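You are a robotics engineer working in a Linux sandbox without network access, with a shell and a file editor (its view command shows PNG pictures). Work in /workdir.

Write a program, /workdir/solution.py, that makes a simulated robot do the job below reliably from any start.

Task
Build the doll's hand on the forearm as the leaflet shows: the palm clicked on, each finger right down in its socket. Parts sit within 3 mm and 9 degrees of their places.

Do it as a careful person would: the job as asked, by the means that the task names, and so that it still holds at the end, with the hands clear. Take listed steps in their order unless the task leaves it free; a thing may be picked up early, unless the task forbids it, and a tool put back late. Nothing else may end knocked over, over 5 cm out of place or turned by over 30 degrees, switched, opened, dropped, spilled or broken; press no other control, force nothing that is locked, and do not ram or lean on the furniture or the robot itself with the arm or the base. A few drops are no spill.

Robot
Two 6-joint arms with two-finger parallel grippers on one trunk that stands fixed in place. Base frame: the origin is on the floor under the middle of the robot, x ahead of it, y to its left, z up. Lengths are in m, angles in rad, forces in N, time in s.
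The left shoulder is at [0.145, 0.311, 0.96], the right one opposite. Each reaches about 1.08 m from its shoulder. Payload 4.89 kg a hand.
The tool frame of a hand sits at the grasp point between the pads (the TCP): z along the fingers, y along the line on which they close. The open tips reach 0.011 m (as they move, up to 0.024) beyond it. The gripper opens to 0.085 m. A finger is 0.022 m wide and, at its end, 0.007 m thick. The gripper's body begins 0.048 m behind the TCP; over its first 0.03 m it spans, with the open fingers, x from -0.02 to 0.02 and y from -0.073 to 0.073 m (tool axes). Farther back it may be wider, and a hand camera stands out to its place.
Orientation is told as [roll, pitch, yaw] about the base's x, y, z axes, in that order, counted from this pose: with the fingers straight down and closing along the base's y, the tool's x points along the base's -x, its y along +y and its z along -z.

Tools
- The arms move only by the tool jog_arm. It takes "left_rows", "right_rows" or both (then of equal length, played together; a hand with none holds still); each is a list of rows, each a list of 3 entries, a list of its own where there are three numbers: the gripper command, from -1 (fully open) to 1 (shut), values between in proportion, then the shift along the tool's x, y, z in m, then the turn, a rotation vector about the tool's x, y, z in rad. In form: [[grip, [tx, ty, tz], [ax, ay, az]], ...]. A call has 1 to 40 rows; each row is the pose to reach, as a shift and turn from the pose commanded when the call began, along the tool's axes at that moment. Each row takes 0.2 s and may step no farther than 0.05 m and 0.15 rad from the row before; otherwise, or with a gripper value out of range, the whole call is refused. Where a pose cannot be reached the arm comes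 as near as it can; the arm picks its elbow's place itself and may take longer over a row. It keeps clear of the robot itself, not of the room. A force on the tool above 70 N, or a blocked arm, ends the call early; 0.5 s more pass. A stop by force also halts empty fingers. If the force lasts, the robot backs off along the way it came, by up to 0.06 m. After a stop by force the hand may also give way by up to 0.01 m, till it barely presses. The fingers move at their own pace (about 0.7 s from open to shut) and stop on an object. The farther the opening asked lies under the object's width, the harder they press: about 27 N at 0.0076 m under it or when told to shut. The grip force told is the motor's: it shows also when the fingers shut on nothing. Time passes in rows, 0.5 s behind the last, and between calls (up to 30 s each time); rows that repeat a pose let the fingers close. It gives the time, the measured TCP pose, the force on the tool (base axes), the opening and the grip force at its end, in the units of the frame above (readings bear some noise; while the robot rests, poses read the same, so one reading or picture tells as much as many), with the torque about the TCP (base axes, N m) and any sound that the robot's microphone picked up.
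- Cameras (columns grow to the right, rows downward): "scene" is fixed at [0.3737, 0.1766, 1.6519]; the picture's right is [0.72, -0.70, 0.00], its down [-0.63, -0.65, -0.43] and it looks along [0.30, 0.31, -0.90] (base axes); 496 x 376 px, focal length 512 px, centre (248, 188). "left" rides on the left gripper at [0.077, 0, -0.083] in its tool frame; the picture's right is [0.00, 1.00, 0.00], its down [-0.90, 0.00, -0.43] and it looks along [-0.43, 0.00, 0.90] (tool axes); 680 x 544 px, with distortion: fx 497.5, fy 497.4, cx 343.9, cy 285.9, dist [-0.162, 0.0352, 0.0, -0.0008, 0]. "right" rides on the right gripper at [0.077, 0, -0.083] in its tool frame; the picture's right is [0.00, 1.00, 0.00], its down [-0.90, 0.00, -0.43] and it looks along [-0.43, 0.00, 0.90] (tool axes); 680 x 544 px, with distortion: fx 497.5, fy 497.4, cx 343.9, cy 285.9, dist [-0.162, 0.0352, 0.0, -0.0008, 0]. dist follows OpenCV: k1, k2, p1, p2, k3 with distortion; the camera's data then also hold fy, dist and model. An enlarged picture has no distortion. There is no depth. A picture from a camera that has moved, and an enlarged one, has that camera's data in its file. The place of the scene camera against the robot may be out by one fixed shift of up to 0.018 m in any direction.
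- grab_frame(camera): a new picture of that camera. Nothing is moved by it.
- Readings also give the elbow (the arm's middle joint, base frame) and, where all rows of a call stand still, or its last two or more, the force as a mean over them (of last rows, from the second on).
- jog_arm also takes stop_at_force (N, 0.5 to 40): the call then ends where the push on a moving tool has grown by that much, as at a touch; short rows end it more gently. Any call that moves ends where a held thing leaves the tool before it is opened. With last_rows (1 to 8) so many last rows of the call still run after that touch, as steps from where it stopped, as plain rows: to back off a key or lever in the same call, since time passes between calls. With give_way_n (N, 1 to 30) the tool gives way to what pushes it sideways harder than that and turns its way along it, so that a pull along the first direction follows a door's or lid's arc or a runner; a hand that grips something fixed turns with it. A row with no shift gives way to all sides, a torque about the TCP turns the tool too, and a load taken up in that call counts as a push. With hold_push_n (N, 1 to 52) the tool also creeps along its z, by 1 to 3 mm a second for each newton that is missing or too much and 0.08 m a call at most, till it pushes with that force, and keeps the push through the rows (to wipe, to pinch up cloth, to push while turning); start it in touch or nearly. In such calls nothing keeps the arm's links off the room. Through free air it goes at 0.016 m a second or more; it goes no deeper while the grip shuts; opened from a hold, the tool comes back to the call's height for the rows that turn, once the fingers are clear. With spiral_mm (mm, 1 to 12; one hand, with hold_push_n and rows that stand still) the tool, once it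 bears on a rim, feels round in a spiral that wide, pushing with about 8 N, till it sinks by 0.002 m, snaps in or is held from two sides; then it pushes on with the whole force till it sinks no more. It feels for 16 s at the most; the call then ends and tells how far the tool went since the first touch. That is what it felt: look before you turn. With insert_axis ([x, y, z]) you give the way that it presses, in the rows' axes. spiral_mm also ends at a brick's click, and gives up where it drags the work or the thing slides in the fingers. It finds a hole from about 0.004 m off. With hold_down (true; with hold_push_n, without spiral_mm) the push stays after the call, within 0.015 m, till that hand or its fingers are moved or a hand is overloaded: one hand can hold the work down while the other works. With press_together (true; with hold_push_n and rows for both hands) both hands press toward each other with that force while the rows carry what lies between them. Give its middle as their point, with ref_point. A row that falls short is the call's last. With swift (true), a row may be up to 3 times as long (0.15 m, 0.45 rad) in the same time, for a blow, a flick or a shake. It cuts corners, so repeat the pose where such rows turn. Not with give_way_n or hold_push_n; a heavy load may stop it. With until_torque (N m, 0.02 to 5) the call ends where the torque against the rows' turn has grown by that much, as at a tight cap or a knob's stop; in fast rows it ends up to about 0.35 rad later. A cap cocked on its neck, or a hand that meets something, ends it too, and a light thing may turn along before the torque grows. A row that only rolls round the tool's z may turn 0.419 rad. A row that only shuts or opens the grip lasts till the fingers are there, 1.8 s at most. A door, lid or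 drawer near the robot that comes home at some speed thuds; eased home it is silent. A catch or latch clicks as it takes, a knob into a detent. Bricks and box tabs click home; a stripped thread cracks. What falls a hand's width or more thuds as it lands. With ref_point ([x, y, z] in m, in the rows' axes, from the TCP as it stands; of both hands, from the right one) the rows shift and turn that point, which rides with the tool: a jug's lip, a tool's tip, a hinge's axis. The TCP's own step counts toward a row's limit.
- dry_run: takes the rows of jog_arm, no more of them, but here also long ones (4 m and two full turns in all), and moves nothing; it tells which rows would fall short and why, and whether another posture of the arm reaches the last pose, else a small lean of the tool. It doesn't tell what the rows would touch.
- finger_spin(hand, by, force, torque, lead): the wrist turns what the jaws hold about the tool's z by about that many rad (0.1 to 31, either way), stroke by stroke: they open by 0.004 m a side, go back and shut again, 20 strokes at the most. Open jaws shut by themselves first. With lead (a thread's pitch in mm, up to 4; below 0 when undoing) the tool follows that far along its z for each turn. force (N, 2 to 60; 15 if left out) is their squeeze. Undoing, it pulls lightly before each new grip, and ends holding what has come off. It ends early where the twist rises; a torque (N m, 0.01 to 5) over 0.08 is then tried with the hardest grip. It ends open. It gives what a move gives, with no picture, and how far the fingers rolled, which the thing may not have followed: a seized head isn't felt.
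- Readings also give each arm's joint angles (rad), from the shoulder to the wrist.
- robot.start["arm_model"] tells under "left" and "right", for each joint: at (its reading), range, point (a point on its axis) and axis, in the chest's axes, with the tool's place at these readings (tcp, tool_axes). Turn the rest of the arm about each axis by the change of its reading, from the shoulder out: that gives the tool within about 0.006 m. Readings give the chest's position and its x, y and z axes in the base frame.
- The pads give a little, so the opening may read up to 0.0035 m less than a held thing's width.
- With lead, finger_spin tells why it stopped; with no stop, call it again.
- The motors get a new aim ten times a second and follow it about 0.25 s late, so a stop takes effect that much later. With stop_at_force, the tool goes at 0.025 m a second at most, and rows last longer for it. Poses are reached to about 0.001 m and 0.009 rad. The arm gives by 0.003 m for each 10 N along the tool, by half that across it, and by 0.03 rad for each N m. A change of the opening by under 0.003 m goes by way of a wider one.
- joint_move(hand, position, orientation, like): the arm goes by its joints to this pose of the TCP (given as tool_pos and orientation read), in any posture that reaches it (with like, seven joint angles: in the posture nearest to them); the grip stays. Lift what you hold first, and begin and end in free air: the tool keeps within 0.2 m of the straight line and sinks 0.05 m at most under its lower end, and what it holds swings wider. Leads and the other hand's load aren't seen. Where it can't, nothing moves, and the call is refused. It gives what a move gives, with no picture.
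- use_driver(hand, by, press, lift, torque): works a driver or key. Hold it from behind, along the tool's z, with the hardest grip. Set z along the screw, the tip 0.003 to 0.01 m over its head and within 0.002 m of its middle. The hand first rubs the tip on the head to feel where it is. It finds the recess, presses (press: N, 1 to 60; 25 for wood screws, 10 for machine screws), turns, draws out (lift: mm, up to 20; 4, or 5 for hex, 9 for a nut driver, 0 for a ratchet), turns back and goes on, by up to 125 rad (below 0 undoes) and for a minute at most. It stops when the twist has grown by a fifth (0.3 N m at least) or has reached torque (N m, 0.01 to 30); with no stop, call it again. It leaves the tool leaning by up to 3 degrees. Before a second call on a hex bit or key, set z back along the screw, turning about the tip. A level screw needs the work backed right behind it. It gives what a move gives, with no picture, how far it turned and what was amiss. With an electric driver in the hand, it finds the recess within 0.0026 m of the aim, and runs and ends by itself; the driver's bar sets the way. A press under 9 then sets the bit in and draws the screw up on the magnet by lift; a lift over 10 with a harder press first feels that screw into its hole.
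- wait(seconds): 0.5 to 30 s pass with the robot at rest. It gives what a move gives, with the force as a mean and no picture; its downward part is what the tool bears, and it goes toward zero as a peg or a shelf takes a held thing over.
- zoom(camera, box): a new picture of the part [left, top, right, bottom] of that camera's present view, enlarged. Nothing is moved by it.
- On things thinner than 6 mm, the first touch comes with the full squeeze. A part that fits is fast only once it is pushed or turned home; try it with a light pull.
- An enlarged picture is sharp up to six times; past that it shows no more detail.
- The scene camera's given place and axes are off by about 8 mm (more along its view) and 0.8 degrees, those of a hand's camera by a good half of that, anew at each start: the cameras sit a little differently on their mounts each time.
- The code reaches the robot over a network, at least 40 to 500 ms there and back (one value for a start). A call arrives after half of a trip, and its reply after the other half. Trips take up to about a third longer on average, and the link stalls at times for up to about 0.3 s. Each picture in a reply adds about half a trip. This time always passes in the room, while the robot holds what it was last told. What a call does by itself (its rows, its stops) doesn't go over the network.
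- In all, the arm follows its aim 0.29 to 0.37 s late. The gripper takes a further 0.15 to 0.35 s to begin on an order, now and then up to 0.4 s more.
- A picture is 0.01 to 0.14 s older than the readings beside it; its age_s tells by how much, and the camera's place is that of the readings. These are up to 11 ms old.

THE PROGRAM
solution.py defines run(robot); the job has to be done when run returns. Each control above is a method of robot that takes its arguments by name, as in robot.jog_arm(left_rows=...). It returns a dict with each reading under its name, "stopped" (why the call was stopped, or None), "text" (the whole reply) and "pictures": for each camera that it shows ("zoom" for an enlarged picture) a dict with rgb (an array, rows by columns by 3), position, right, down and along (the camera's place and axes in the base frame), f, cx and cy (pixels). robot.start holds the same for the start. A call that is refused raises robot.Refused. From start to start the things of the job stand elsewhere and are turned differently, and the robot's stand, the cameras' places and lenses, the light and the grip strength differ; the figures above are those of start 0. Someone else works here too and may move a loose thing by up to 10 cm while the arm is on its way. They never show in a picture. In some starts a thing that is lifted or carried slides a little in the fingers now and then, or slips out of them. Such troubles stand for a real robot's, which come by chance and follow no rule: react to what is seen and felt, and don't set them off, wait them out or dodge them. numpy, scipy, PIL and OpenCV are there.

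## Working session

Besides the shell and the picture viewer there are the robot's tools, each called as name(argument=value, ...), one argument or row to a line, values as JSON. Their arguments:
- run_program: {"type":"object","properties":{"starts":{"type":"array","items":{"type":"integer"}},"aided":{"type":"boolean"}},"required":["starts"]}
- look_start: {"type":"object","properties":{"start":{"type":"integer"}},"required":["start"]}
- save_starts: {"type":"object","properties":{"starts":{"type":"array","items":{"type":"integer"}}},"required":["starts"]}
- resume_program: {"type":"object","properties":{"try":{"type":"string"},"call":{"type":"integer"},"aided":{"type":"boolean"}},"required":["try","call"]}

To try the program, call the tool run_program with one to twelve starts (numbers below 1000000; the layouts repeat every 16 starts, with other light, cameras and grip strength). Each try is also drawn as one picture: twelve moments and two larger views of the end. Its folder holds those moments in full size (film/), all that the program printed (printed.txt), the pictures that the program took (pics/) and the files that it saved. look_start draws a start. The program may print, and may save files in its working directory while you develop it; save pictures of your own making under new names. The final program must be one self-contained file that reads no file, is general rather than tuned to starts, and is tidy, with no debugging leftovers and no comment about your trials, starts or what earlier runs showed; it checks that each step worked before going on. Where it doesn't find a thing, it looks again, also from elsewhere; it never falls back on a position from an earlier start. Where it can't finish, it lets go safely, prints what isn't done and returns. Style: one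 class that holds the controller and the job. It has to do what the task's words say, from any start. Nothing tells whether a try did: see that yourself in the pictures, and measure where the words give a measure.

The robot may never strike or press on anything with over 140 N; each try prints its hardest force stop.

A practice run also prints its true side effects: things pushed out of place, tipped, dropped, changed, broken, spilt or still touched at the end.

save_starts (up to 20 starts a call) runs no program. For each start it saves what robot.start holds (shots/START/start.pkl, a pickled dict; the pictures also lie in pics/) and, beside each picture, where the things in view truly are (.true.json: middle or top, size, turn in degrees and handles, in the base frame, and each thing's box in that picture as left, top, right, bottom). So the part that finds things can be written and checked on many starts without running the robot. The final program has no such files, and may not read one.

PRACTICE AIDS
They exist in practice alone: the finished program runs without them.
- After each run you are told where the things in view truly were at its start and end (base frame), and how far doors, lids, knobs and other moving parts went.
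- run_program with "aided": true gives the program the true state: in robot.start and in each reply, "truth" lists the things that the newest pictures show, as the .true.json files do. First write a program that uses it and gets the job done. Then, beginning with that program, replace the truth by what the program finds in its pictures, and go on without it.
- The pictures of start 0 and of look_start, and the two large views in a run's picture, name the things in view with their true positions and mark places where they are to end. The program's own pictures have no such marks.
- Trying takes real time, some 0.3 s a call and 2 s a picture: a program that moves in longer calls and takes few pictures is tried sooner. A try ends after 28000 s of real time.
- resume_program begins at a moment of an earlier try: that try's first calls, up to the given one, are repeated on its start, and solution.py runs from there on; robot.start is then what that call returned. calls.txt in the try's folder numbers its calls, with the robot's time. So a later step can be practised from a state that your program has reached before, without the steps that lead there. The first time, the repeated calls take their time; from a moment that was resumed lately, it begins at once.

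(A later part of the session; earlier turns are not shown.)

View /workdir/v/a.png

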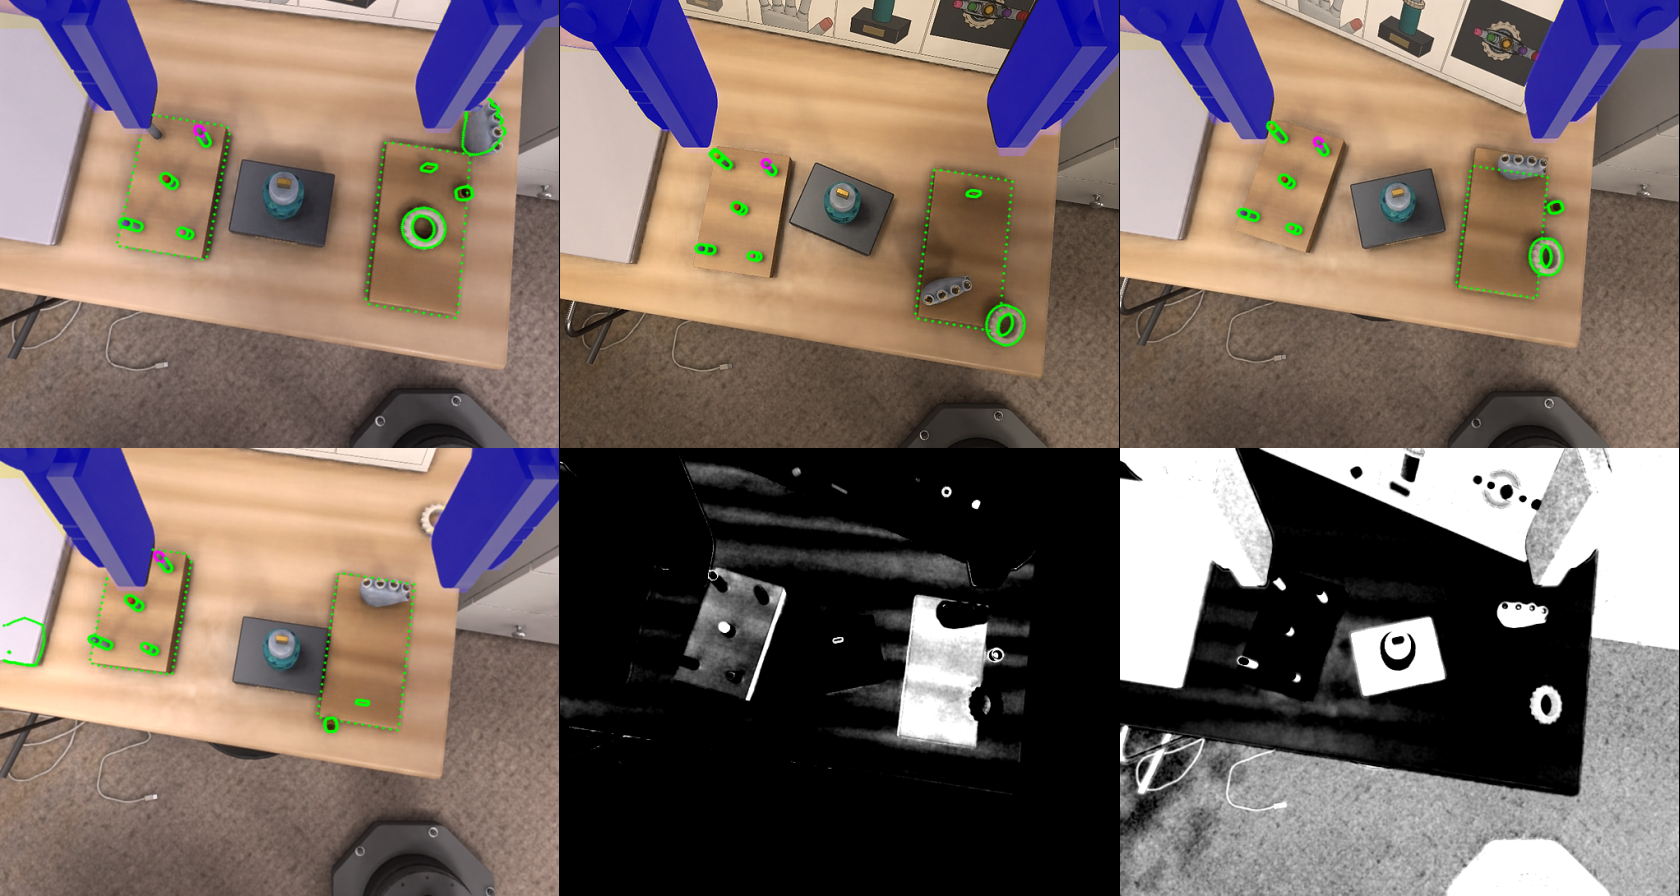

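```bash
cd /workdir; ls; ls dev runs; wc dev/core.py; sed -n 1,260p dev/core.py
```

```text
dev
pics
runs
shots
solution.py
start0
v
dev:
a.py
brief.py
c1.py
c2.py
core.py
ed.py
geo.py
h.py
h1.py
h2.py
h3.py
h4.py
h5.py
k.py
k1.py
lib.py
p1.py
p2.py
p3.py
p4.py
p5.py
p6.py
sheet.py
survey.py
t1.py
t2.py
t3.py
t4.py
t5.py
vis.py

runs:
003_start11
004_start2
005_start2
006_start2
007_start3
008_start2
009_start2
010_start2
011_start3
012_start16
012_start22
012_start23
012_start27
012_start31
012_start37
013_start21
013_start39
  984  6603 54164 dev/core.py
"""Builds the doll's hand on its forearm with the left arm, guided by the camera on that hand.

Every thing is described by a few convex pieces. Their outlines are fitted to the pictures to find where a thing
is, and their surfaces keep the gripper clear of it. Poses are 4 x 4 matrices; shapes are given in mm.
"""
from copy import copy
from itertools import product
from types import SimpleNamespace

import cv2
import numpy as np
from numpy.linalg import inv, norm
from scipy.optimize import least_squares
from scipy.spatial import ConvexHull
from scipy.spatial.transform import Rotation

MM = 0.001
DEG = np.pi / 180
DOWN = np.diag([-1.0, 1.0, -1.0, 1.0])
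FULL_OPENING = 85
USUAL_BENCH = 0.75
GOOD_FIT = 0.45

# Hue and its spread in degrees, then the strengths at which a colour begins to count and counts in full.
HUES = {'teal': (200, 45, 0.25, 0.55), 'green': (127, 25, 0.35, 0.7), 'purple': (-58, 19, 0.3, 0.65),
        'pink': (-23, 16, 0.3, 0.6), 'red': (12, 20, 0.45, 0.85), 'yellow': (79, 14, 0.6, 1.0),
        'gold': (73, 18, 0.5, 0.85)}

# In the leaflet's order: length and radius, then x, z and slant of the socket's mouth on the palm.
FINGERS = {'pink': (42, 3.85, -18.45, 42.05, -21), 'red': (40, 4.7, 27.5, 25.15, 42),
           'green': (50, 4, -6.25, 45.45, -10), 'yellow': (55, 4, 6.15, 47.9, 0.5),
           'purple': (48, 4, 18.55, 45.15, 12)}
PEG = 13
WRIST_TOP = 91.7


def shift(x, y, z):
    pose = np.eye(4)
    pose[:3, 3] = x, y, z
    return pose


def turn(x, y, z):
    pose = np.eye(4)
    pose[:3, :3] = cv2.Rodrigues(np.array([x, y, z], float))[0]
    return pose


def spins(count, span=360):
    return [turn(0, 0, angle * DEG) for angle in np.arange(count) * span / count]


def rotvec(pose):
    return Rotation.from_matrix(pose[:3, :3]).as_rotvec()


def apply(pose, points):
    return np.asarray(points) @ pose[:3, :3].T + pose[:3, 3]


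def ramp(value, low, high):
    return np.clip((value - low) / (high - low), 0, 1)


def wrap(angle):
    return (angle + np.pi) % (2 * np.pi) - np.pi


def lathe(*profile):
    """Points of a round body about z, from (radius, height) pairs."""
    return loft(*[(0, radius, radius, z) for radius, z in profile], roundness=1)


def loft(*sections, roundness):
    """Points of a body with oval sections: (middle in x, half size in x, half size in y, height)."""
    around = np.linspace(0, 2 * np.pi, 32, endpoint=False)
    ring = np.c_[np.cos(around), np.sin(around)]
    ring = np.sign(ring) * np.abs(ring) ** roundness
    return MM * np.array([(middle + x * a, y * b, z) for middle, x, y, z in sections for a, b in ring])


def block(x, y, bottom, top):
    """Corners of a box about z, from its half sizes and heights."""
    return MM * np.array(list(product((-x, x), (-y, y), (bottom, top))))


def piece(colour, points, pose=np.eye(4), kind='solid'):
    """A convex piece of a thing. Its kind is solid, face (flat, seen from +z only) or hole."""
    return SimpleNamespace(colour=colour, points=apply(pose, points), kind=kind, axis=pose[:3, 2])


def skin(shape):
    """Points spread over the surface of a shape."""
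    points = []
    for solid in (p.points for p in shape if p.kind == 'solid'):
        for corners in solid[ConvexHull(solid).simplices]:
            steps = int(norm(corners - np.roll(corners, 1, 0), axis=1).max() / (4 * MM)) + 1
            shares = [(i, j, steps - i - j) for i in range(steps + 1) for j in range(steps + 1 - i)]
            points.append(np.array(shares) / steps @ corners)
    points = np.vstack(points)
    return points[np.unique(np.round(points / (3 * MM)), axis=0, return_index=True)[1]]


def tip_reach(opening):
    return 24 - 13 * (opening / FULL_OPENING) ** 2.7


def gripper_boxes(width, opening):
    """Lower and upper corners of pad, bracket, knuckle, links, body, camera and its counterpart, on the +y side."""
    near, far, tip = width / 2, opening / 2, tip_reach(width)
    return MM * np.array([((-11, near, tip - 38), (11, far + 7, tip)), ((-8, near + 7, -30), (8, far + 14, tip - 6)),
                          ((-14, near, -38), (14, far + 33, tip - 38)), ((-22, -73, -100), (22, 73, -38)),
                          ((-42, -46, -260), (42, 46, -98)), ((56, -22, -125), (105, 22, -78)),
                          ((-60, -22, -125), (-30, 22, -78))])


def grips(height, width, depths, facings=(np.eye(4),), cost=0):
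    """Ways to hold a part at a height on its axis: the tool's pose in the part's frame, with a cost."""
    ways = []
    for facing, lean, aside, depth, gap in product(facings, range(-90, 91, 15), (0, -6, 6), depths, (5, 2.5)):
        pose = shift(0, 0, height * MM) @ facing @ turn(0, lean * DEG, 0) @ DOWN
        pose = pose @ shift(aside * MM, 0, (depth - tip_reach(width)) * MM)
        ways.append(SimpleNamespace(pose=pose, width=width, opening=width + 2 * gap,
                                    boxes=gripper_boxes(width, width + 2 * gap),
                                    cost=cost + abs(lean) / 20 + abs(aside) / 8 + 2 * (depths[0] / depth) ** 0.5 + 5 / gap))
    return ways


def thing(name, shape, spot, middle, rests, **more):
    """spot: colour and radii of its patch in a picture. rests: ways it may lie, with the tilt (degrees) each allows."""
    return SimpleNamespace(name=name, shape=shape, skin=skin(shape), colour=spot[0], radii=spot[1:], rests=rests,
                           middle=MM * np.array(middle), pose=None, done=False, **more)


def hoop(name, colour, outer, inner, height, spot, **more):
    shape = [piece(colour, lathe((outer, 0.1 * height), (outer, 0.9 * height)))]
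    shape += [piece(colour, lathe((inner, share * height)), kind='hole') for share in (0.03, 0.97)]
    rests = [(np.eye(4), 1)] + [(spin @ turn(0, tilt * DEG, 0), 15) for tilt in (30, 75) for spin in spins(8)]
    return thing(name, shape, spot, (0, 0, height / 2), rests, turns=spins(24), kind='hoop', push=5,
                 grips=grips(height / 2, 2 * outer, (height / 2 - 1.5, 1.2)), **more)


def socket(colour):
    _, _, x, z, slant = FINGERS[colour]
    return shift(x * MM, 0, z * MM) @ turn(0, slant * DEG, 0)


def finger(colour):
    length, r = FINGERS[colour][:2]
    shape = [piece(colour, lathe((r, length - 11.1), (0.98 * r, length - 5), (0.71 * r, length - 1.5), (0.27 * r, length))),
             piece('plain', lathe((1.04 * r, PEG), (1.08 * r, length - 11.1)))]
    rests = [(np.eye(4), 2)] + [(spin @ turn(0, np.pi / 2, 0), 10) for spin in spins(20)]
    return thing(colour + ' finger', shape, (colour, 0, 5, 9), (0, 0, length - 6), rests, turns=spins(24), kind='finger',
                 grips=grips(length - 8, 2 * r, (7, 3, 1.5)), push=6, entry=PEG * MM,
                 seat=shift(0, 0, WRIST_TOP * MM) @ socket(colour) @ shift(0, 0, -PEG * MM))


def palm_shape(pose):
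    shape = [piece('plain', loft((0, 8, 8.3, 0), (1.4, 15.6, 8.8, 8), (2.4, 21.4, 8.5, 16), (0.85, 22.8, 8, 27),
                                 (0.1, 23, 7, 37.2), roundness=0.7), pose)]
    for colour in FINGERS:
        shape += [piece('plain', lathe((5.2, -8), (5.2, -0.4), (4.6, 0.2)), pose @ socket(colour)),
                  piece('gold', lathe((3.25, 0)), pose @ socket(colour), 'face')]
    return shape


def palm():
    rests = [(spin @ turn(roll * DEG, 0, 0), 8 if roll else 2) for roll in (0, 90, -90) for spin in spins(12)]
    across = [turn(0, 0, np.pi / 2) @ spin for spin in spins(2)]
    return thing('palm', palm_shape(np.eye(4)), ('plain', 0, 25, 33), (3, 0, 27), rests, turns=spins(1), kind='palm',
                 grips=grips(31, 16, (8, 5), spins(2)) + grips(40, 47, (6, 4), across, cost=4), push=15, entry=15 * MM,
                 seat=shift(0, 0, WRIST_TOP * MM))


class Setback(Exception):
    """A step went wrong in a way that is worth another try."""


class HandBuilder:
    def __init__(self, robot):
        self.robot = robot
        self.read(robot.start)
        self.aim, self.grip, self.sounds = self.tool, -1.0, ''
        self.shoulder = np.add(robot.start['chest position'], robot.start['arm_model']['left']['point'][0])
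        self.lens = robot.start['pictures']['left']
        self.camera_on_tool = inv(self.tool) @ self.frame_of(self.lens)
        self.mount, self.tint, self.bench = np.eye(4), (0, 0), USUAL_BENCH
        self.held, self.failed_grasps, self.last_seen = None, [], {}

        flat = [(spin, 0.2) for spin in spins(12)]
        self.stand = thing('stand', [piece('teal', lathe((16.2, 25), (17, 65), (16, 73.6))),
                                     piece('plain', block(44.4, 34.5, 0, 25)),
                                     piece('grey', lathe((11.35, 73.6), (11.35, 88.8), (9.7, 92))),
                                     piece('gold', block(4.7, 1.7, 92, 106.2))], ('teal', 0, 20, 30), (0, 0, 52), flat[:6])
        self.board = thing('board', [piece('board', block(42, 80, 0, 8)),
                                     piece('gold', block(4.7, 1.7, 8, 20), shift(0, 58 * MM, 0))],
                           ('board', 0, 70, 90), (0, 0, 8), flat)
        self.rack = thing('rack', [piece('board', block(40, 65, 0, 20))], ('board', 0, 60, 80), (0, 0, 20), flat[:6])
        self.cuff = hoop('cuff', 'plain', 19, 12.35, 10, ('plain', 12, 19, 23), seat=shift(0, 0, 73.6 * MM), entry=33 * MM)
        self.palm = palm()
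        self.ring = hoop('ring', 'gold', 6.8, 4.96, 8, ('gold', 0, 7.5, 10), entry=42 * MM,
                         seat=shift(0, 0, WRIST_TOP * MM) @ socket('yellow'))
        self.parts = [self.cuff, self.palm, *map(finger, FINGERS), self.ring]

    # The arm

    def read(self, reply):
        self.tool = shift(*reply['left_tool_pos'])
        self.tool[:3, :3] = Rotation.from_euler('xyz', reply['left_orientation']).as_matrix() @ DOWN[:3, :3]
        self.opening = reply['left_opening'] / MM

    def jog(self, path, **options):
        """Plays a list of tool poses. Tells whether the call was stopped."""
        steps = [inv(self.aim) @ pose for pose in path]
        reply = self.robot.jog_arm(left_rows=[[self.grip, s[:3, 3].tolist(), rotvec(s).tolist()] for s in steps], **options)
        self.read(reply)
        self.sounds += str(reply.get('heard', ''))
        error = inv(path[-1]) @ self.tool
        if reply['stopped'] or norm(error[:3, 3]) > 4 * MM or 'hold_push_n' in options:
            self.aim = self.tool
        else:
            self.aim = path[-1] @ shift(*0.3 * error[:3, 3]) @ turn(*0.3 * rotvec(error))
        if self.held and self.opening < self.held.grip.width - 4:
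            part, self.held = self.held.part, None
            part.pose, self.last_seen[part.name] = None, self.tool[:3, 3]
            raise Setback(f'the {part.name} slipped out')
        return bool(reply['stopped'])

    def posture(self, tool):
        """The arm's heading and the wrist's pitch, side and roll angles; then the place of the wrist's first joint."""
        x, y, z = apply(tool, [0, 0, -0.242]) - self.shoulder
        radius = max(np.hypot(x, y), 0.14)
        heading = np.arctan2(y, x) + np.arcsin(0.133 / radius)
        axes = turn(0, 0, -heading) @ tool @ DOWN
        pitch, roll = np.arctan2(axes[0, 2], axes[2, 2]), np.arctan2(axes[1, 0], axes[1, 1])
        joint = np.sqrt(radius ** 2 - 0.133 ** 2) - 0.1 * np.cos(pitch), z + 0.1 * np.sin(pitch)
        return np.array([heading, pitch, np.arcsin(np.clip(-axes[1, 2], -1, 1)), roll]), joint

    def effort(self, tool):
        """How awkward a tool pose is for the arm; infinite where it is out of reach or brings the wrist low."""
        (_, pitch, side, roll), (out, up) = self.posture(tool)
        stretch = np.hypot(out, up)
        if (not 0.22 < stretch < 0.8 or not -1.7 < pitch < 1.0 or abs(side) > 1.15 or abs(roll) > 2.8
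                or self.shoulder[2] + up < self.bench + 0.08):
            return np.inf
        return 1.5 * (pitch ** 2 + side ** 2) + 3 * max(pitch, 0) ** 2 + 0.25 * roll ** 2 + 3 * ramp(stretch, 0.77, 0.8)

    def between(self, start, end, shares):
        """Tool poses on the straight line between two, with the wrist's joints turning evenly."""
        first, last = self.posture(start)[0], self.posture(end)[0]
        for share in shares:
            heading, pitch, side, roll = first + share * (last - first)
            place = shift(*start[:3, 3] + share * (end - start)[:3, 3])
            yield place @ turn(0, 0, heading) @ turn(0, pitch, 0) @ turn(side, 0, 0) @ turn(0, 0, roll) @ DOWN

    def move(self, target, step=0.045, rest=0, **options):
        """Goes to a tool pose in a straight line. Tells whether a touch ended the move."""
        angle = np.abs(self.posture(target)[0] - self.posture(self.aim)[0])
        rows = int(1.3 * max(norm((target - self.aim)[:3, 3]) / step, (angle[0] + angle[3] + norm(angle[1:3])) / 0.135)) + 1
        if rows + rest > 40:
```

```bash
cd /workdir; sed -n 260,620p dev/core.py
```

```text
        if rows + rest > 40:
            return any(self.move(pose, step, rest, **options) for pose in list(self.between(self.aim, target, (0.5, 1))))
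        shares = np.arange(1, rows + 1) / rows
        shares = 0.55 * shares + 0.45 * np.sin(shares * np.pi / 2) ** 2
        stopped = self.jog([*self.between(self.aim, target, shares)] + [target] * rest, **options)
        if not (stopped and options) and norm((self.tool - target)[:3, 3]) > 10 * MM:
            raise Setback('the arm was held up')
        return stopped

    def settle(self, target, step=0.02):
        """Goes to a tool pose and takes out what is left of the arm's error."""
        self.move(target, step, rest=2)
        for _ in range(2):
            if norm((self.tool - target)[:3, 3]) > 0.5 * MM:
                self.aim = self.tool
                self.jog([target] * 2)

    def aloft(self, tool):
        """The tool pose, raised till the gripper and its load pass over all the things."""
        points = [np.array(list(product(*box.T))) for box in gripper_boxes(0, self.opening)]
        points = np.vstack(points + [p * [1, -1, 1] for p in points])
        if self.held:
            points = np.vstack([points, apply(self.held.pose, np.vstack([self.held.part.skin, np.zeros(3)]))])
        top = max([self.bench + 0.11] + [cloud[:, 2].max() for cloud in self.clouds(self.held and self.held.part)])
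        return shift(0, 0, max(0, top + 0.025 - apply(tool, points)[:, 2].min())) @ tool

    def fly(self, target):
        """Goes to a tool pose by way of a height that is clear of everything."""
        level = max(self.aloft(shift(0, 0, -pose[2, 3]) @ pose)[2, 3]
                    for pose in self.between(self.aim, target, np.linspace(0, 1, 5)))
        for pose in (self.aim, target):
            if pose[2, 3] < level - 3 * MM:
                pose = shift(0, 0, level - pose[2, 3]) @ pose
                self.move(pose)
        self.move(target, rest=2)

    def set_opening(self, opening, rows=3):
        self.grip = float(np.clip(1 - 2 * opening / FULL_OPENING, -1, 1))
        self.jog([self.aim] * rows)

    def park_right_arm(self):
        axes = Rotation.from_euler('xyz', self.robot.start['right_orientation']).as_matrix() @ DOWN[:3, :3]
        way = axes.T @ [-0.05, -0.22, 0.05]
        self.robot.jog_arm(right_rows=[[-1, (way * row / 7).tolist(), [0, 0, 0]] for row in range(1, 8)])

    # Pictures

    def view(self, point, distance, lean=0.45, yaw=0):
        """A tool pose whose camera faces a point, leaning and turned from the arm's heading as far as it reaches."""
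        heading = self.posture(shift(*point) @ DOWN)[0][0]
        for share in np.linspace(0, 1, 11):
            facing = turn(0, 0, heading + yaw * (1 - share ** 2)) @ turn(0, -lean - share * (1 - lean), 0) @ DOWN
            camera = shift(*point) @ facing @ turn(0, 0, np.pi / 2) @ shift(0, 0, -distance)
            tool = self.aloft(camera @ inv(self.camera_on_tool))
            if self.effort(tool) < np.inf:
                return tool
        raise Setback('the place to look at is out of reach')

    @staticmethod
    def frame_of(shot):
        frame = shift(*shot['position'])
        frame[:3, :3] = Rotation.from_matrix(np.array([shot['right'], shot['down'], shot['along']]).T).as_matrix()
        return frame

    def develop(self, shot):
        """Splits a picture into brightness and two colour ratios, which shadows leave alone."""
        logs = np.log(cv2.GaussianBlur(shot['rgb'].astype(np.float32), (0, 0), 0.7) + 4)
        return SimpleNamespace(frame=self.frame_of(shot), f=shot['f'], centre=np.array([shot['cx'], shot['cy']]) - 0.5,
                               u=logs[..., 0] - logs[..., 1], v=logs[..., 1] - logs[..., 2], light=logs.mean(2),
                               hidden=np.zeros(logs.shape[:2], np.uint8), maps={})

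    def snap(self, point, zoom):
        """An enlarged picture around a point, with the gripper's fingers marked as hiding what is behind them."""
        seen = apply(inv(self.tool @ self.camera_on_tool @ self.mount), point)
        ray = np.clip(seen[:2] / max(seen[2], 0.01), -0.8, 0.8)
        ray = ray * np.polyval([*self.lens['dist'][1::-1], 1], ray @ ray)
        size = np.array(self.lens['rgb'].shape[1::-1])
        middle = np.clip(self.lens['f'] * ray + [self.lens['cx'], self.lens['cy']], size / 2 / zoom, size - size / 2 / zoom)
        box = np.r_[middle - size / 2 / zoom, middle + size / 2 / zoom].round().astype(int).tolist()
        picture = self.develop(self.robot.zoom(camera='left', box=box)['pictures']['zoom'])
        boxes = gripper_boxes(self.opening, self.opening)[:3]
        return self.hide(picture, [apply(self.tool @ side, list(product(*box.T))) for box in boxes for side in spins(2)])

    def camera(self, picture):
        return picture.frame @ self.mount

    def pixels(self, picture, points):
        seen = apply(inv(self.camera(picture)), points)
        return picture.centre + picture.f * seen[..., :2] / np.maximum(seen[..., 2:], 0.01)

    def shows(self, picture, points):
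        """Which of the points lie in the open part of a picture."""
        pixels = self.pixels(picture, points).reshape(-1, 2)
        inside = np.clip(pixels, 4, np.array(picture.light.shape[::-1]) - 5)
        return (pixels == inside).all(1) & (picture.hidden[tuple(inside.astype(int).T[::-1])] == 0)

    def hide(self, picture, bodies):
        """A copy of the picture in which the convex bodies are left out of all fits."""
        picture = copy(picture)
        picture.hidden = picture.hidden.copy()
        for body in bodies:
            cv2.fillConvexPoly(picture.hidden, cv2.convexHull(self.pixels(picture, body).round().astype(np.int32)), 1)
        return picture

    def balance(self, picture):
        """Takes the camera's colour cast from the bench, the commonest warm and bright colour in the picture."""
        warm = (picture.u > 0.05) & (picture.v > 0.08) & (picture.light > np.percentile(picture.light, 60))
        counts = np.histogram2d(picture.u[warm], picture.v[warm], 100, [[0, 1], [0, 1]])[0]
        peak = np.unravel_index(cv2.GaussianBlur(counts, (0, 0), 2).argmax(), counts.shape)
        self.tint = (peak[0] + 0.5) / 100 - 0.14, (peak[1] + 0.5) / 100 - 0.22

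    def colour_map(self, picture, colour):
        """How much each pixel has a colour. Any colour without a hue stands for what is not wood."""
        if colour not in picture.maps:
            u, v = picture.u - self.tint[0], picture.v - self.tint[1]
            if colour in HUES:
                hue, spread, faint, full = HUES[colour]
                off = np.abs(wrap(np.arctan2(v, u) - hue * DEG)) / DEG
                found = ramp(off, 1.25 * spread, 0.75 * spread) * ramp(np.hypot(u, v), faint, full)
            elif colour == 'board':
                found = ramp(u + v, 0.38, 0.56) * ramp(v, 0.75, 0.6)
            else:
                found = ramp(u + v, 0.34, 0.1) * ramp(np.hypot(u, v), 0.5, 0.35)
            picture.maps[colour] = found.astype(np.float32)
        return picture.maps[colour]

    def on_plane(self, picture, pixel, height):
        eye = self.camera(picture)
        ray = eye[:3, :3] @ np.r_[(pixel - picture.centre) / picture.f, 1]
        return eye[:3, 3] + ray * (height - eye[2, 3]) / min(ray[2], -0.1)

    def spots(self, picture, item, height, count=4):
        """Places at the given height where a patch like that of the thing stands out, best first."""
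        rows, columns = picture.light.shape
        corners = np.array([self.on_plane(picture, np.array(c), height)[:2] for c in product((0, columns), (0, rows))])
        eye = self.camera(picture)
        low, high = (np.clip(c, eye[:2, 3] - 0.9, eye[:2, 3] + 0.9) for c in (corners.min(0), corners.max(0)))
        inner, outer, clear = item.radii
        cell = max(outer * MM / 8, (eye[2, 3] - height) / picture.f)
        lens = np.array([[picture.f, 0, picture.centre[0]], [0, picture.f, picture.centre[1]], [0, 0, 1]])
        warp = lens @ (inv(eye) @ shift(*low, height))[:3, [0, 1, 3]] * [cell, cell, 1]
        flat = cv2.warpPerspective(self.colour_map(picture, item.colour) * (1 - picture.hidden), warp,
                                   tuple(((high - low) / cell).astype(int) + 1), flags=cv2.INTER_LINEAR | cv2.WARP_INVERSE_MAP)
        size = int(1.3 * clear * MM / cell) + 1
        radius = np.hypot(*np.mgrid[-size:size + 1, -size:size + 1]) * cell / MM
        flat = cv2.morphologyEx(flat, cv2.MORPH_TOPHAT, (radius <= outer).astype(np.uint8))
        patch = (radius >= inner) & (radius <= outer)
        around = (radius < 0.75 * inner) | (radius >= clear) & (radius <= 1.3 * clear)
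        score = cv2.filter2D(flat, -1, patch / patch.sum() - around / around.sum(), borderType=cv2.BORDER_CONSTANT)
        found = []
        while len(found) < count and score.max() > 0.12:
            row, column = np.unravel_index(score.argmax(), score.shape)
            found.append(np.r_[low + cell * np.array([column, row]), height])
            cv2.circle(score, (int(column), int(row)), int(0.7 * size), 0, -1)
        return found

    # Fitting shapes to pictures

    def outline(self, picture, shape, pose):
        """Visible points along the outlines of a shape: for each piece the points, pixels and outward directions."""
        view = inv(self.camera(picture)) @ pose
        hulls = []
        for part in shape:
            seen = apply(view, part.points)
            middle = seen.mean(0)
            if seen[:, 2].min() < 0.02 or part.kind == 'face' and view[:3, :3] @ part.axis @ middle > -0.25 * norm(middle):
                continue
            pixels = picture.centre + picture.f * seen[:, :2] / seen[:, 2:]
            order = cv2.convexHull(pixels.astype(np.float32), returnPoints=False).ravel()
            order = np.r_[order, order[0]]
            sides = np.diff(pixels[order], axis=0)
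            lengths = norm(sides, axis=1) + 1e-9
            hulls.append(SimpleNamespace(part=part, depth=middle[2], points=part.points[order], pixels=pixels[order],
                                         lengths=lengths, normals=sides[:, ::-1] * [1, -1] / lengths[:, None]))
        for hull in hulls:
            run = np.r_[0, np.cumsum(hull.lengths)]
            count = int(np.clip(run[-1] * hull.depth / picture.f / (0.8 * MM), 16, 64))
            at = (np.arange(count) + 0.5) * run[-1] / count
            side = np.searchsorted(run, at) - 1
            share = ((at - run[side]) / hull.lengths[side])[:, None]
            points = hull.points[side] * (1 - share) + hull.points[side + 1] * share
            pixels = self.pixels(picture, apply(pose, points))
            keep, hole = self.shows(picture, apply(pose, points)), hull.part.kind == 'hole'
            for other in hulls:
                if other is not hull and other.part.kind == hull.part.kind != 'face':
                    inside = (pixels @ other.normals.T - (other.pixels[:-1] * other.normals).sum(1)).max(1) < 1
                    if hole or other.depth < hull.depth or other.part.colour == hull.part.colour:
                        keep &= inside == hole
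            if keep.any():
                yield hull.part.colour, points[keep], pixels[keep], hull.normals[side[keep]] * (-1 if hole else 1)

    def edges(self, picture, shape, pose, reach):
        """Matches the outline with edges within reach. Rows: point, normal of the edge's plane of sight, strength."""
        blur = max(1.5, 0.25 * reach * picture.f / max((inv(self.camera(picture)) @ pose)[2, 3], 0.05))
        taps = np.arange(-21, 22) / 3
        tried = taps[9:-9]
        gap = taps[:, None] - tried
        inner, outer = (np.maximum(sign * gap, 0) * np.exp(-gap ** 2 / 2) for sign in (-1, 1))
        inner, outer = inner / inner.sum(0), outer / outer.sum(0)
        rows = [np.zeros((0, 7))]
        for colour, points, pixels, normals in self.outline(picture, shape, pose):
            lines = (pixels[:, None] + normals[:, None] * (taps * blur)[:, None]).astype(np.float32)
            hue, light = (cv2.remap(image, lines, None, cv2.INTER_LINEAR, borderMode=cv2.BORDER_REPLICATE)
                          for image in (self.colour_map(picture, colour), picture.light))
            step = hue @ (inner - outer)
            strength = np.maximum(step, 0)
            if colour not in HUES:
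                strength += 0.4 * (hue @ inner) * (step > -0.2) * ramp(np.abs(light @ (inner - outer)), 0, 0.4)
            best = (strength * (1 - 0.02 * tried ** 2)).argmax(1)
            found = pixels + normals * (tried[best] * blur)[:, None]
            planes = np.c_[normals, -(normals * (found - picture.centre)).sum(1) / picture.f]
            strength = ramp(strength[np.arange(len(best)), best], 0.12, 0.5) * (best > 0) * (best < len(tried) - 1)
            rows.append(np.c_[points, planes / norm(planes, axis=1)[:, None], strength])
        return np.vstack(rows)

    def fit(self, pictures, shape, guess, slack, axes, reaches=(4, 2.5, 1.5, 0.8, 0.8), start=None):
        """Moves a shape onto its edges in the pictures. Gives the share of its outline that was found, and its pose.

        slack says how far the guess may be out, in mm and degrees, along and about the given axes.
        """
        stiffness = 1 / (np.array(slack) * [MM, MM, MM, DEG, DEG, DEG]) ** 2
        pose = guess if start is None else start
        moved = inv(axes) @ pose @ inv(guess) @ axes
        move = np.r_[moved[:3, 3], rotvec(moved)]
        for reach in reaches:
            rows = [(self.edges(p, shape, pose, reach * MM), inv(axes) @ self.camera(p), p.f) for p in pictures]
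            points = apply(inv(axes) @ guess, np.vstack([r[:, :3] for r, _, _ in rows]))
            planes = np.vstack([r[:, 3:6] @ eye[:3, :3].T for r, eye, _ in rows])
            eyes = np.vstack([np.tile(eye[:3, 3], (len(r), 1)) for r, eye, _ in rows])
            noise = np.concatenate([np.full(len(r), max(0.25 * reach * MM, 0.7 * norm(eye[:3, 3]) / f)) for r, eye, f in rows])
            strength = np.concatenate([r[:, 6] for r, _, _ in rows])
            if len(strength) < 10:
                return 0.0, guess
            for _ in range(3):
                turned = apply(turn(*move[3:]), points)
                errors = (planes * (turned + move[:3] - eyes)).sum(1)
                slopes = np.c_[planes, np.cross(turned, planes)]
                weights = 0.3 * strength / (noise ** 2 + errors ** 2)
                move = move - np.linalg.solve(slopes.T * weights @ slopes + np.diag(stiffness),
                                              slopes.T @ (weights * errors) + stiffness * move)
            pose = axes @ shift(*move[:3]) @ turn(*move[3:]) @ inv(axes) @ guess
        return float((strength * np.exp(-0.5 * (errors / (1.5 * noise)) ** 2)).sum() / max(len(strength), 30)), pose

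    def refit(self, item, pictures, slack):
        """Fits a thing where it is believed to be."""
        return self.fit(pictures, item.shape, item.pose, slack, shift(*apply(item.pose, item.middle)))

    def anchors(self, item, pictures, height):
        """Where the middle of a thing may be. Two pictures give the height as well."""
        if len(pictures) == 1:
            return self.spots(pictures[0], item, height)
        found = []
        eyes = [self.camera(picture)[:3, 3] for picture in pictures]
        for pair in product(*(self.spots(picture, item, height) for picture in pictures)):
            rays = np.subtract(pair, eyes)
            ends = eyes + rays * np.linalg.lstsq(rays.T * [1, -1], eyes[1] - eyes[0], rcond=None)[0][:, None]
            if norm(ends[0] - ends[1]) < 0.5 * item.radii[1] * MM + 2 * MM and -0.06 < ends[0, 2] - height < 0.2:
                found.append(ends.mean(0))
        return found[:4]

    def stands_out(self, item, picture, pose):
        """From 0 to 1, how plainly a thing at a pose is in view, filled with its colour and surrounded by another."""
        blank = copy(picture)
        blank.hidden = np.zeros_like(picture.hidden)
        filled = self.hide(blank, [apply(pose, p.points) for p in item.shape if p.colour == item.colour]).hidden
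        for hole in [p for p in item.shape if p.kind == 'hole'][-1:]:
            filled &= 1 - self.hide(blank, [apply(pose, hole.points)]).hidden
        band = int(0.25 * np.sqrt(filled.sum())) + 3
        around = cv2.blur(filled * 255, (band, band)) > 0
        colour, free = self.colour_map(picture, item.colour), picture.hidden == 0
        inside, outside = (colour[where & free].sum() / (1 + (where & free).sum()) for where in (filled > 0, around & (filled == 0)))
        return ramp(inside - outside, 0.1, 0.45) * ramp(self.shows(picture, apply(pose, item.skin)).mean(), 0.3, 0.7)

    def detect(self, item, pictures, near=None, height_slack=3):
        """Tries every way in which a thing may lie on each likely patch. Gives the best pose, or None."""
        reaches = np.geomspace(max(4, item.radii[1] / 2), 0.8, 7)
        rests = item.rests + ([(self.seat(item), 10)] if near is not None and item in self.parts else [])
        slab = item.colour == 'board'
        best = GOOD_FIT, None
        for anchor in self.anchors(item, pictures[:1] if slab else pictures, self.bench + item.middle[2]):
            if near is not None and norm(anchor - near) > 0.06:
                continue
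            trials = []
            for rest, tilt in rests:
                middle = anchor
                if len(pictures) == 1 and not slab:
                    height = self.bench + 5 * MM + (item.middle - item.skin) @ rest[2, :3]
                    middle = self.on_plane(pictures[0], self.pixels(pictures[0], anchor), height.max())
                guess = shift(*middle - apply(rest, item.middle)) @ rest
                slack = 30, 30, 0.3 if slab else height_slack * len(pictures) ** 2, tilt, tilt, 30
                problem = pictures, item.shape, guess, slack, shift(*middle)
                trials.append((*self.fit(*problem, reaches[:3]), problem, 0.04 * (tilt < 5)))
            for _, start, problem, bonus in sorted(trials, key=lambda trial: -trial[0] - trial[3])[:5]:
                quality, pose = self.fit(*problem, reaches[2:], start)
                if quality + bonus > best[0]:
                    score = (quality + bonus) * max(self.stands_out(item, picture, pose) for picture in pictures)
                    best = max(best, (score, pose), key=lambda found: found[0])
        return best[1]

    # What is where

    def seat(self, part):
        return self.stand.pose @ part.seat

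    def clouds(self, without=None):
        """Surface points of every thing whose place is known."""
        return [apply(self.seat(item) if item.done else item.pose, item.skin)
                for item in (self.stand, self.board, self.rack, *self.parts)
                if item is not without and (item.done or item.pose is not None)]

    def behind_parts(self, pictures, *shown):
        """The pictures with the held part and the built ones left out, except those to be shown."""
        bodies = [apply(self.seat(part), part.skin) for part in self.parts if part.done and part not in shown]
        if self.held:
            bodies.append(apply(self.tool @ self.held.pose, self.held.part.skin))
        return [self.hide(picture, bodies) for picture in pictures]

    def track_stand(self, pictures, slack=3):
        """Refits the stand with the palm on it, if that is built. Tells whether it is about where it was."""
        shape = self.stand.shape
        if self.palm.done:
            shape = shape[:2] + palm_shape(self.palm.seat)
        quality, pose = self.fit(self.behind_parts(pictures, self.palm), shape, self.stand.pose,
                                 (slack, slack, 0.02, 0.01, 0.01, slack), self.stand.pose,
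                                 (2 * slack, slack, 2.5, 1.5, 0.8, 0.8))
        if quality > 0.35:
            self.stand.pose = pose
        return quality > 0.35

    def look_twice(self, point, distance, zoom, yaw=0):
        pictures = []
        side = apply(turn(0, 0, self.posture(shift(*point) @ DOWN)[0][0] + yaw), [0, 0.2 * distance, 0])
        for offset in sorted((side, -side), key=lambda offset: norm(point + offset - self.tool[:3, 3])):
            self.fly(self.view(point + offset, distance, 0.35, yaw))
            pictures.append(self.snap(point, zoom))
        return pictures

    def places(self, first, spacing, radius):
        """Places on the bench to look at, the nearest to the first place first."""
        centre = self.stand.pose if self.stand.pose is not None else shift(*first)
        steps = spacing * np.arange(-2, 3)
        grid = [apply(centre, [x, y, 0]) for x, y in product(steps, steps[1:-1]) if np.hypot(x, y) < radius]
        grid = [np.r_[place[:2], self.bench] for place in [first] + sorted(grid, key=lambda place: norm((place - first)[:2]))]
        return [place for place in grid if 0.3 < norm((place - self.shoulder)[:2]) < 1.05]

    def find_stand(self):
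        """Finds the stand by its teal sleeve: first where the scene camera shows that colour, then all around."""
        self.mount, self.stand.pose = np.eye(4), None
        scene = self.develop(self.robot.grab_frame(camera='scene')['pictures']['scene'])
        self.balance(scene)
        hints = self.spots(scene, self.stand, self.bench + self.stand.middle[2], 3)
        hints = [hint for hint in hints if 0.35 < norm((hint - self.shoulder)[:2]) < 0.95]
        for place in hints + self.places(self.shoulder + [0.6, -0.1, 0], 0.25, 0.4):
            pictures = self.look_twice(place, 0.42, 1.2)
            self.balance(pictures[0])
            self.stand.pose = self.detect(self.stand, pictures, height_slack=8)
            if self.stand.pose is not None:
                self.bench = self.stand.pose[2, 3]
                return
        raise Setback('the stand is nowhere to be seen')
```

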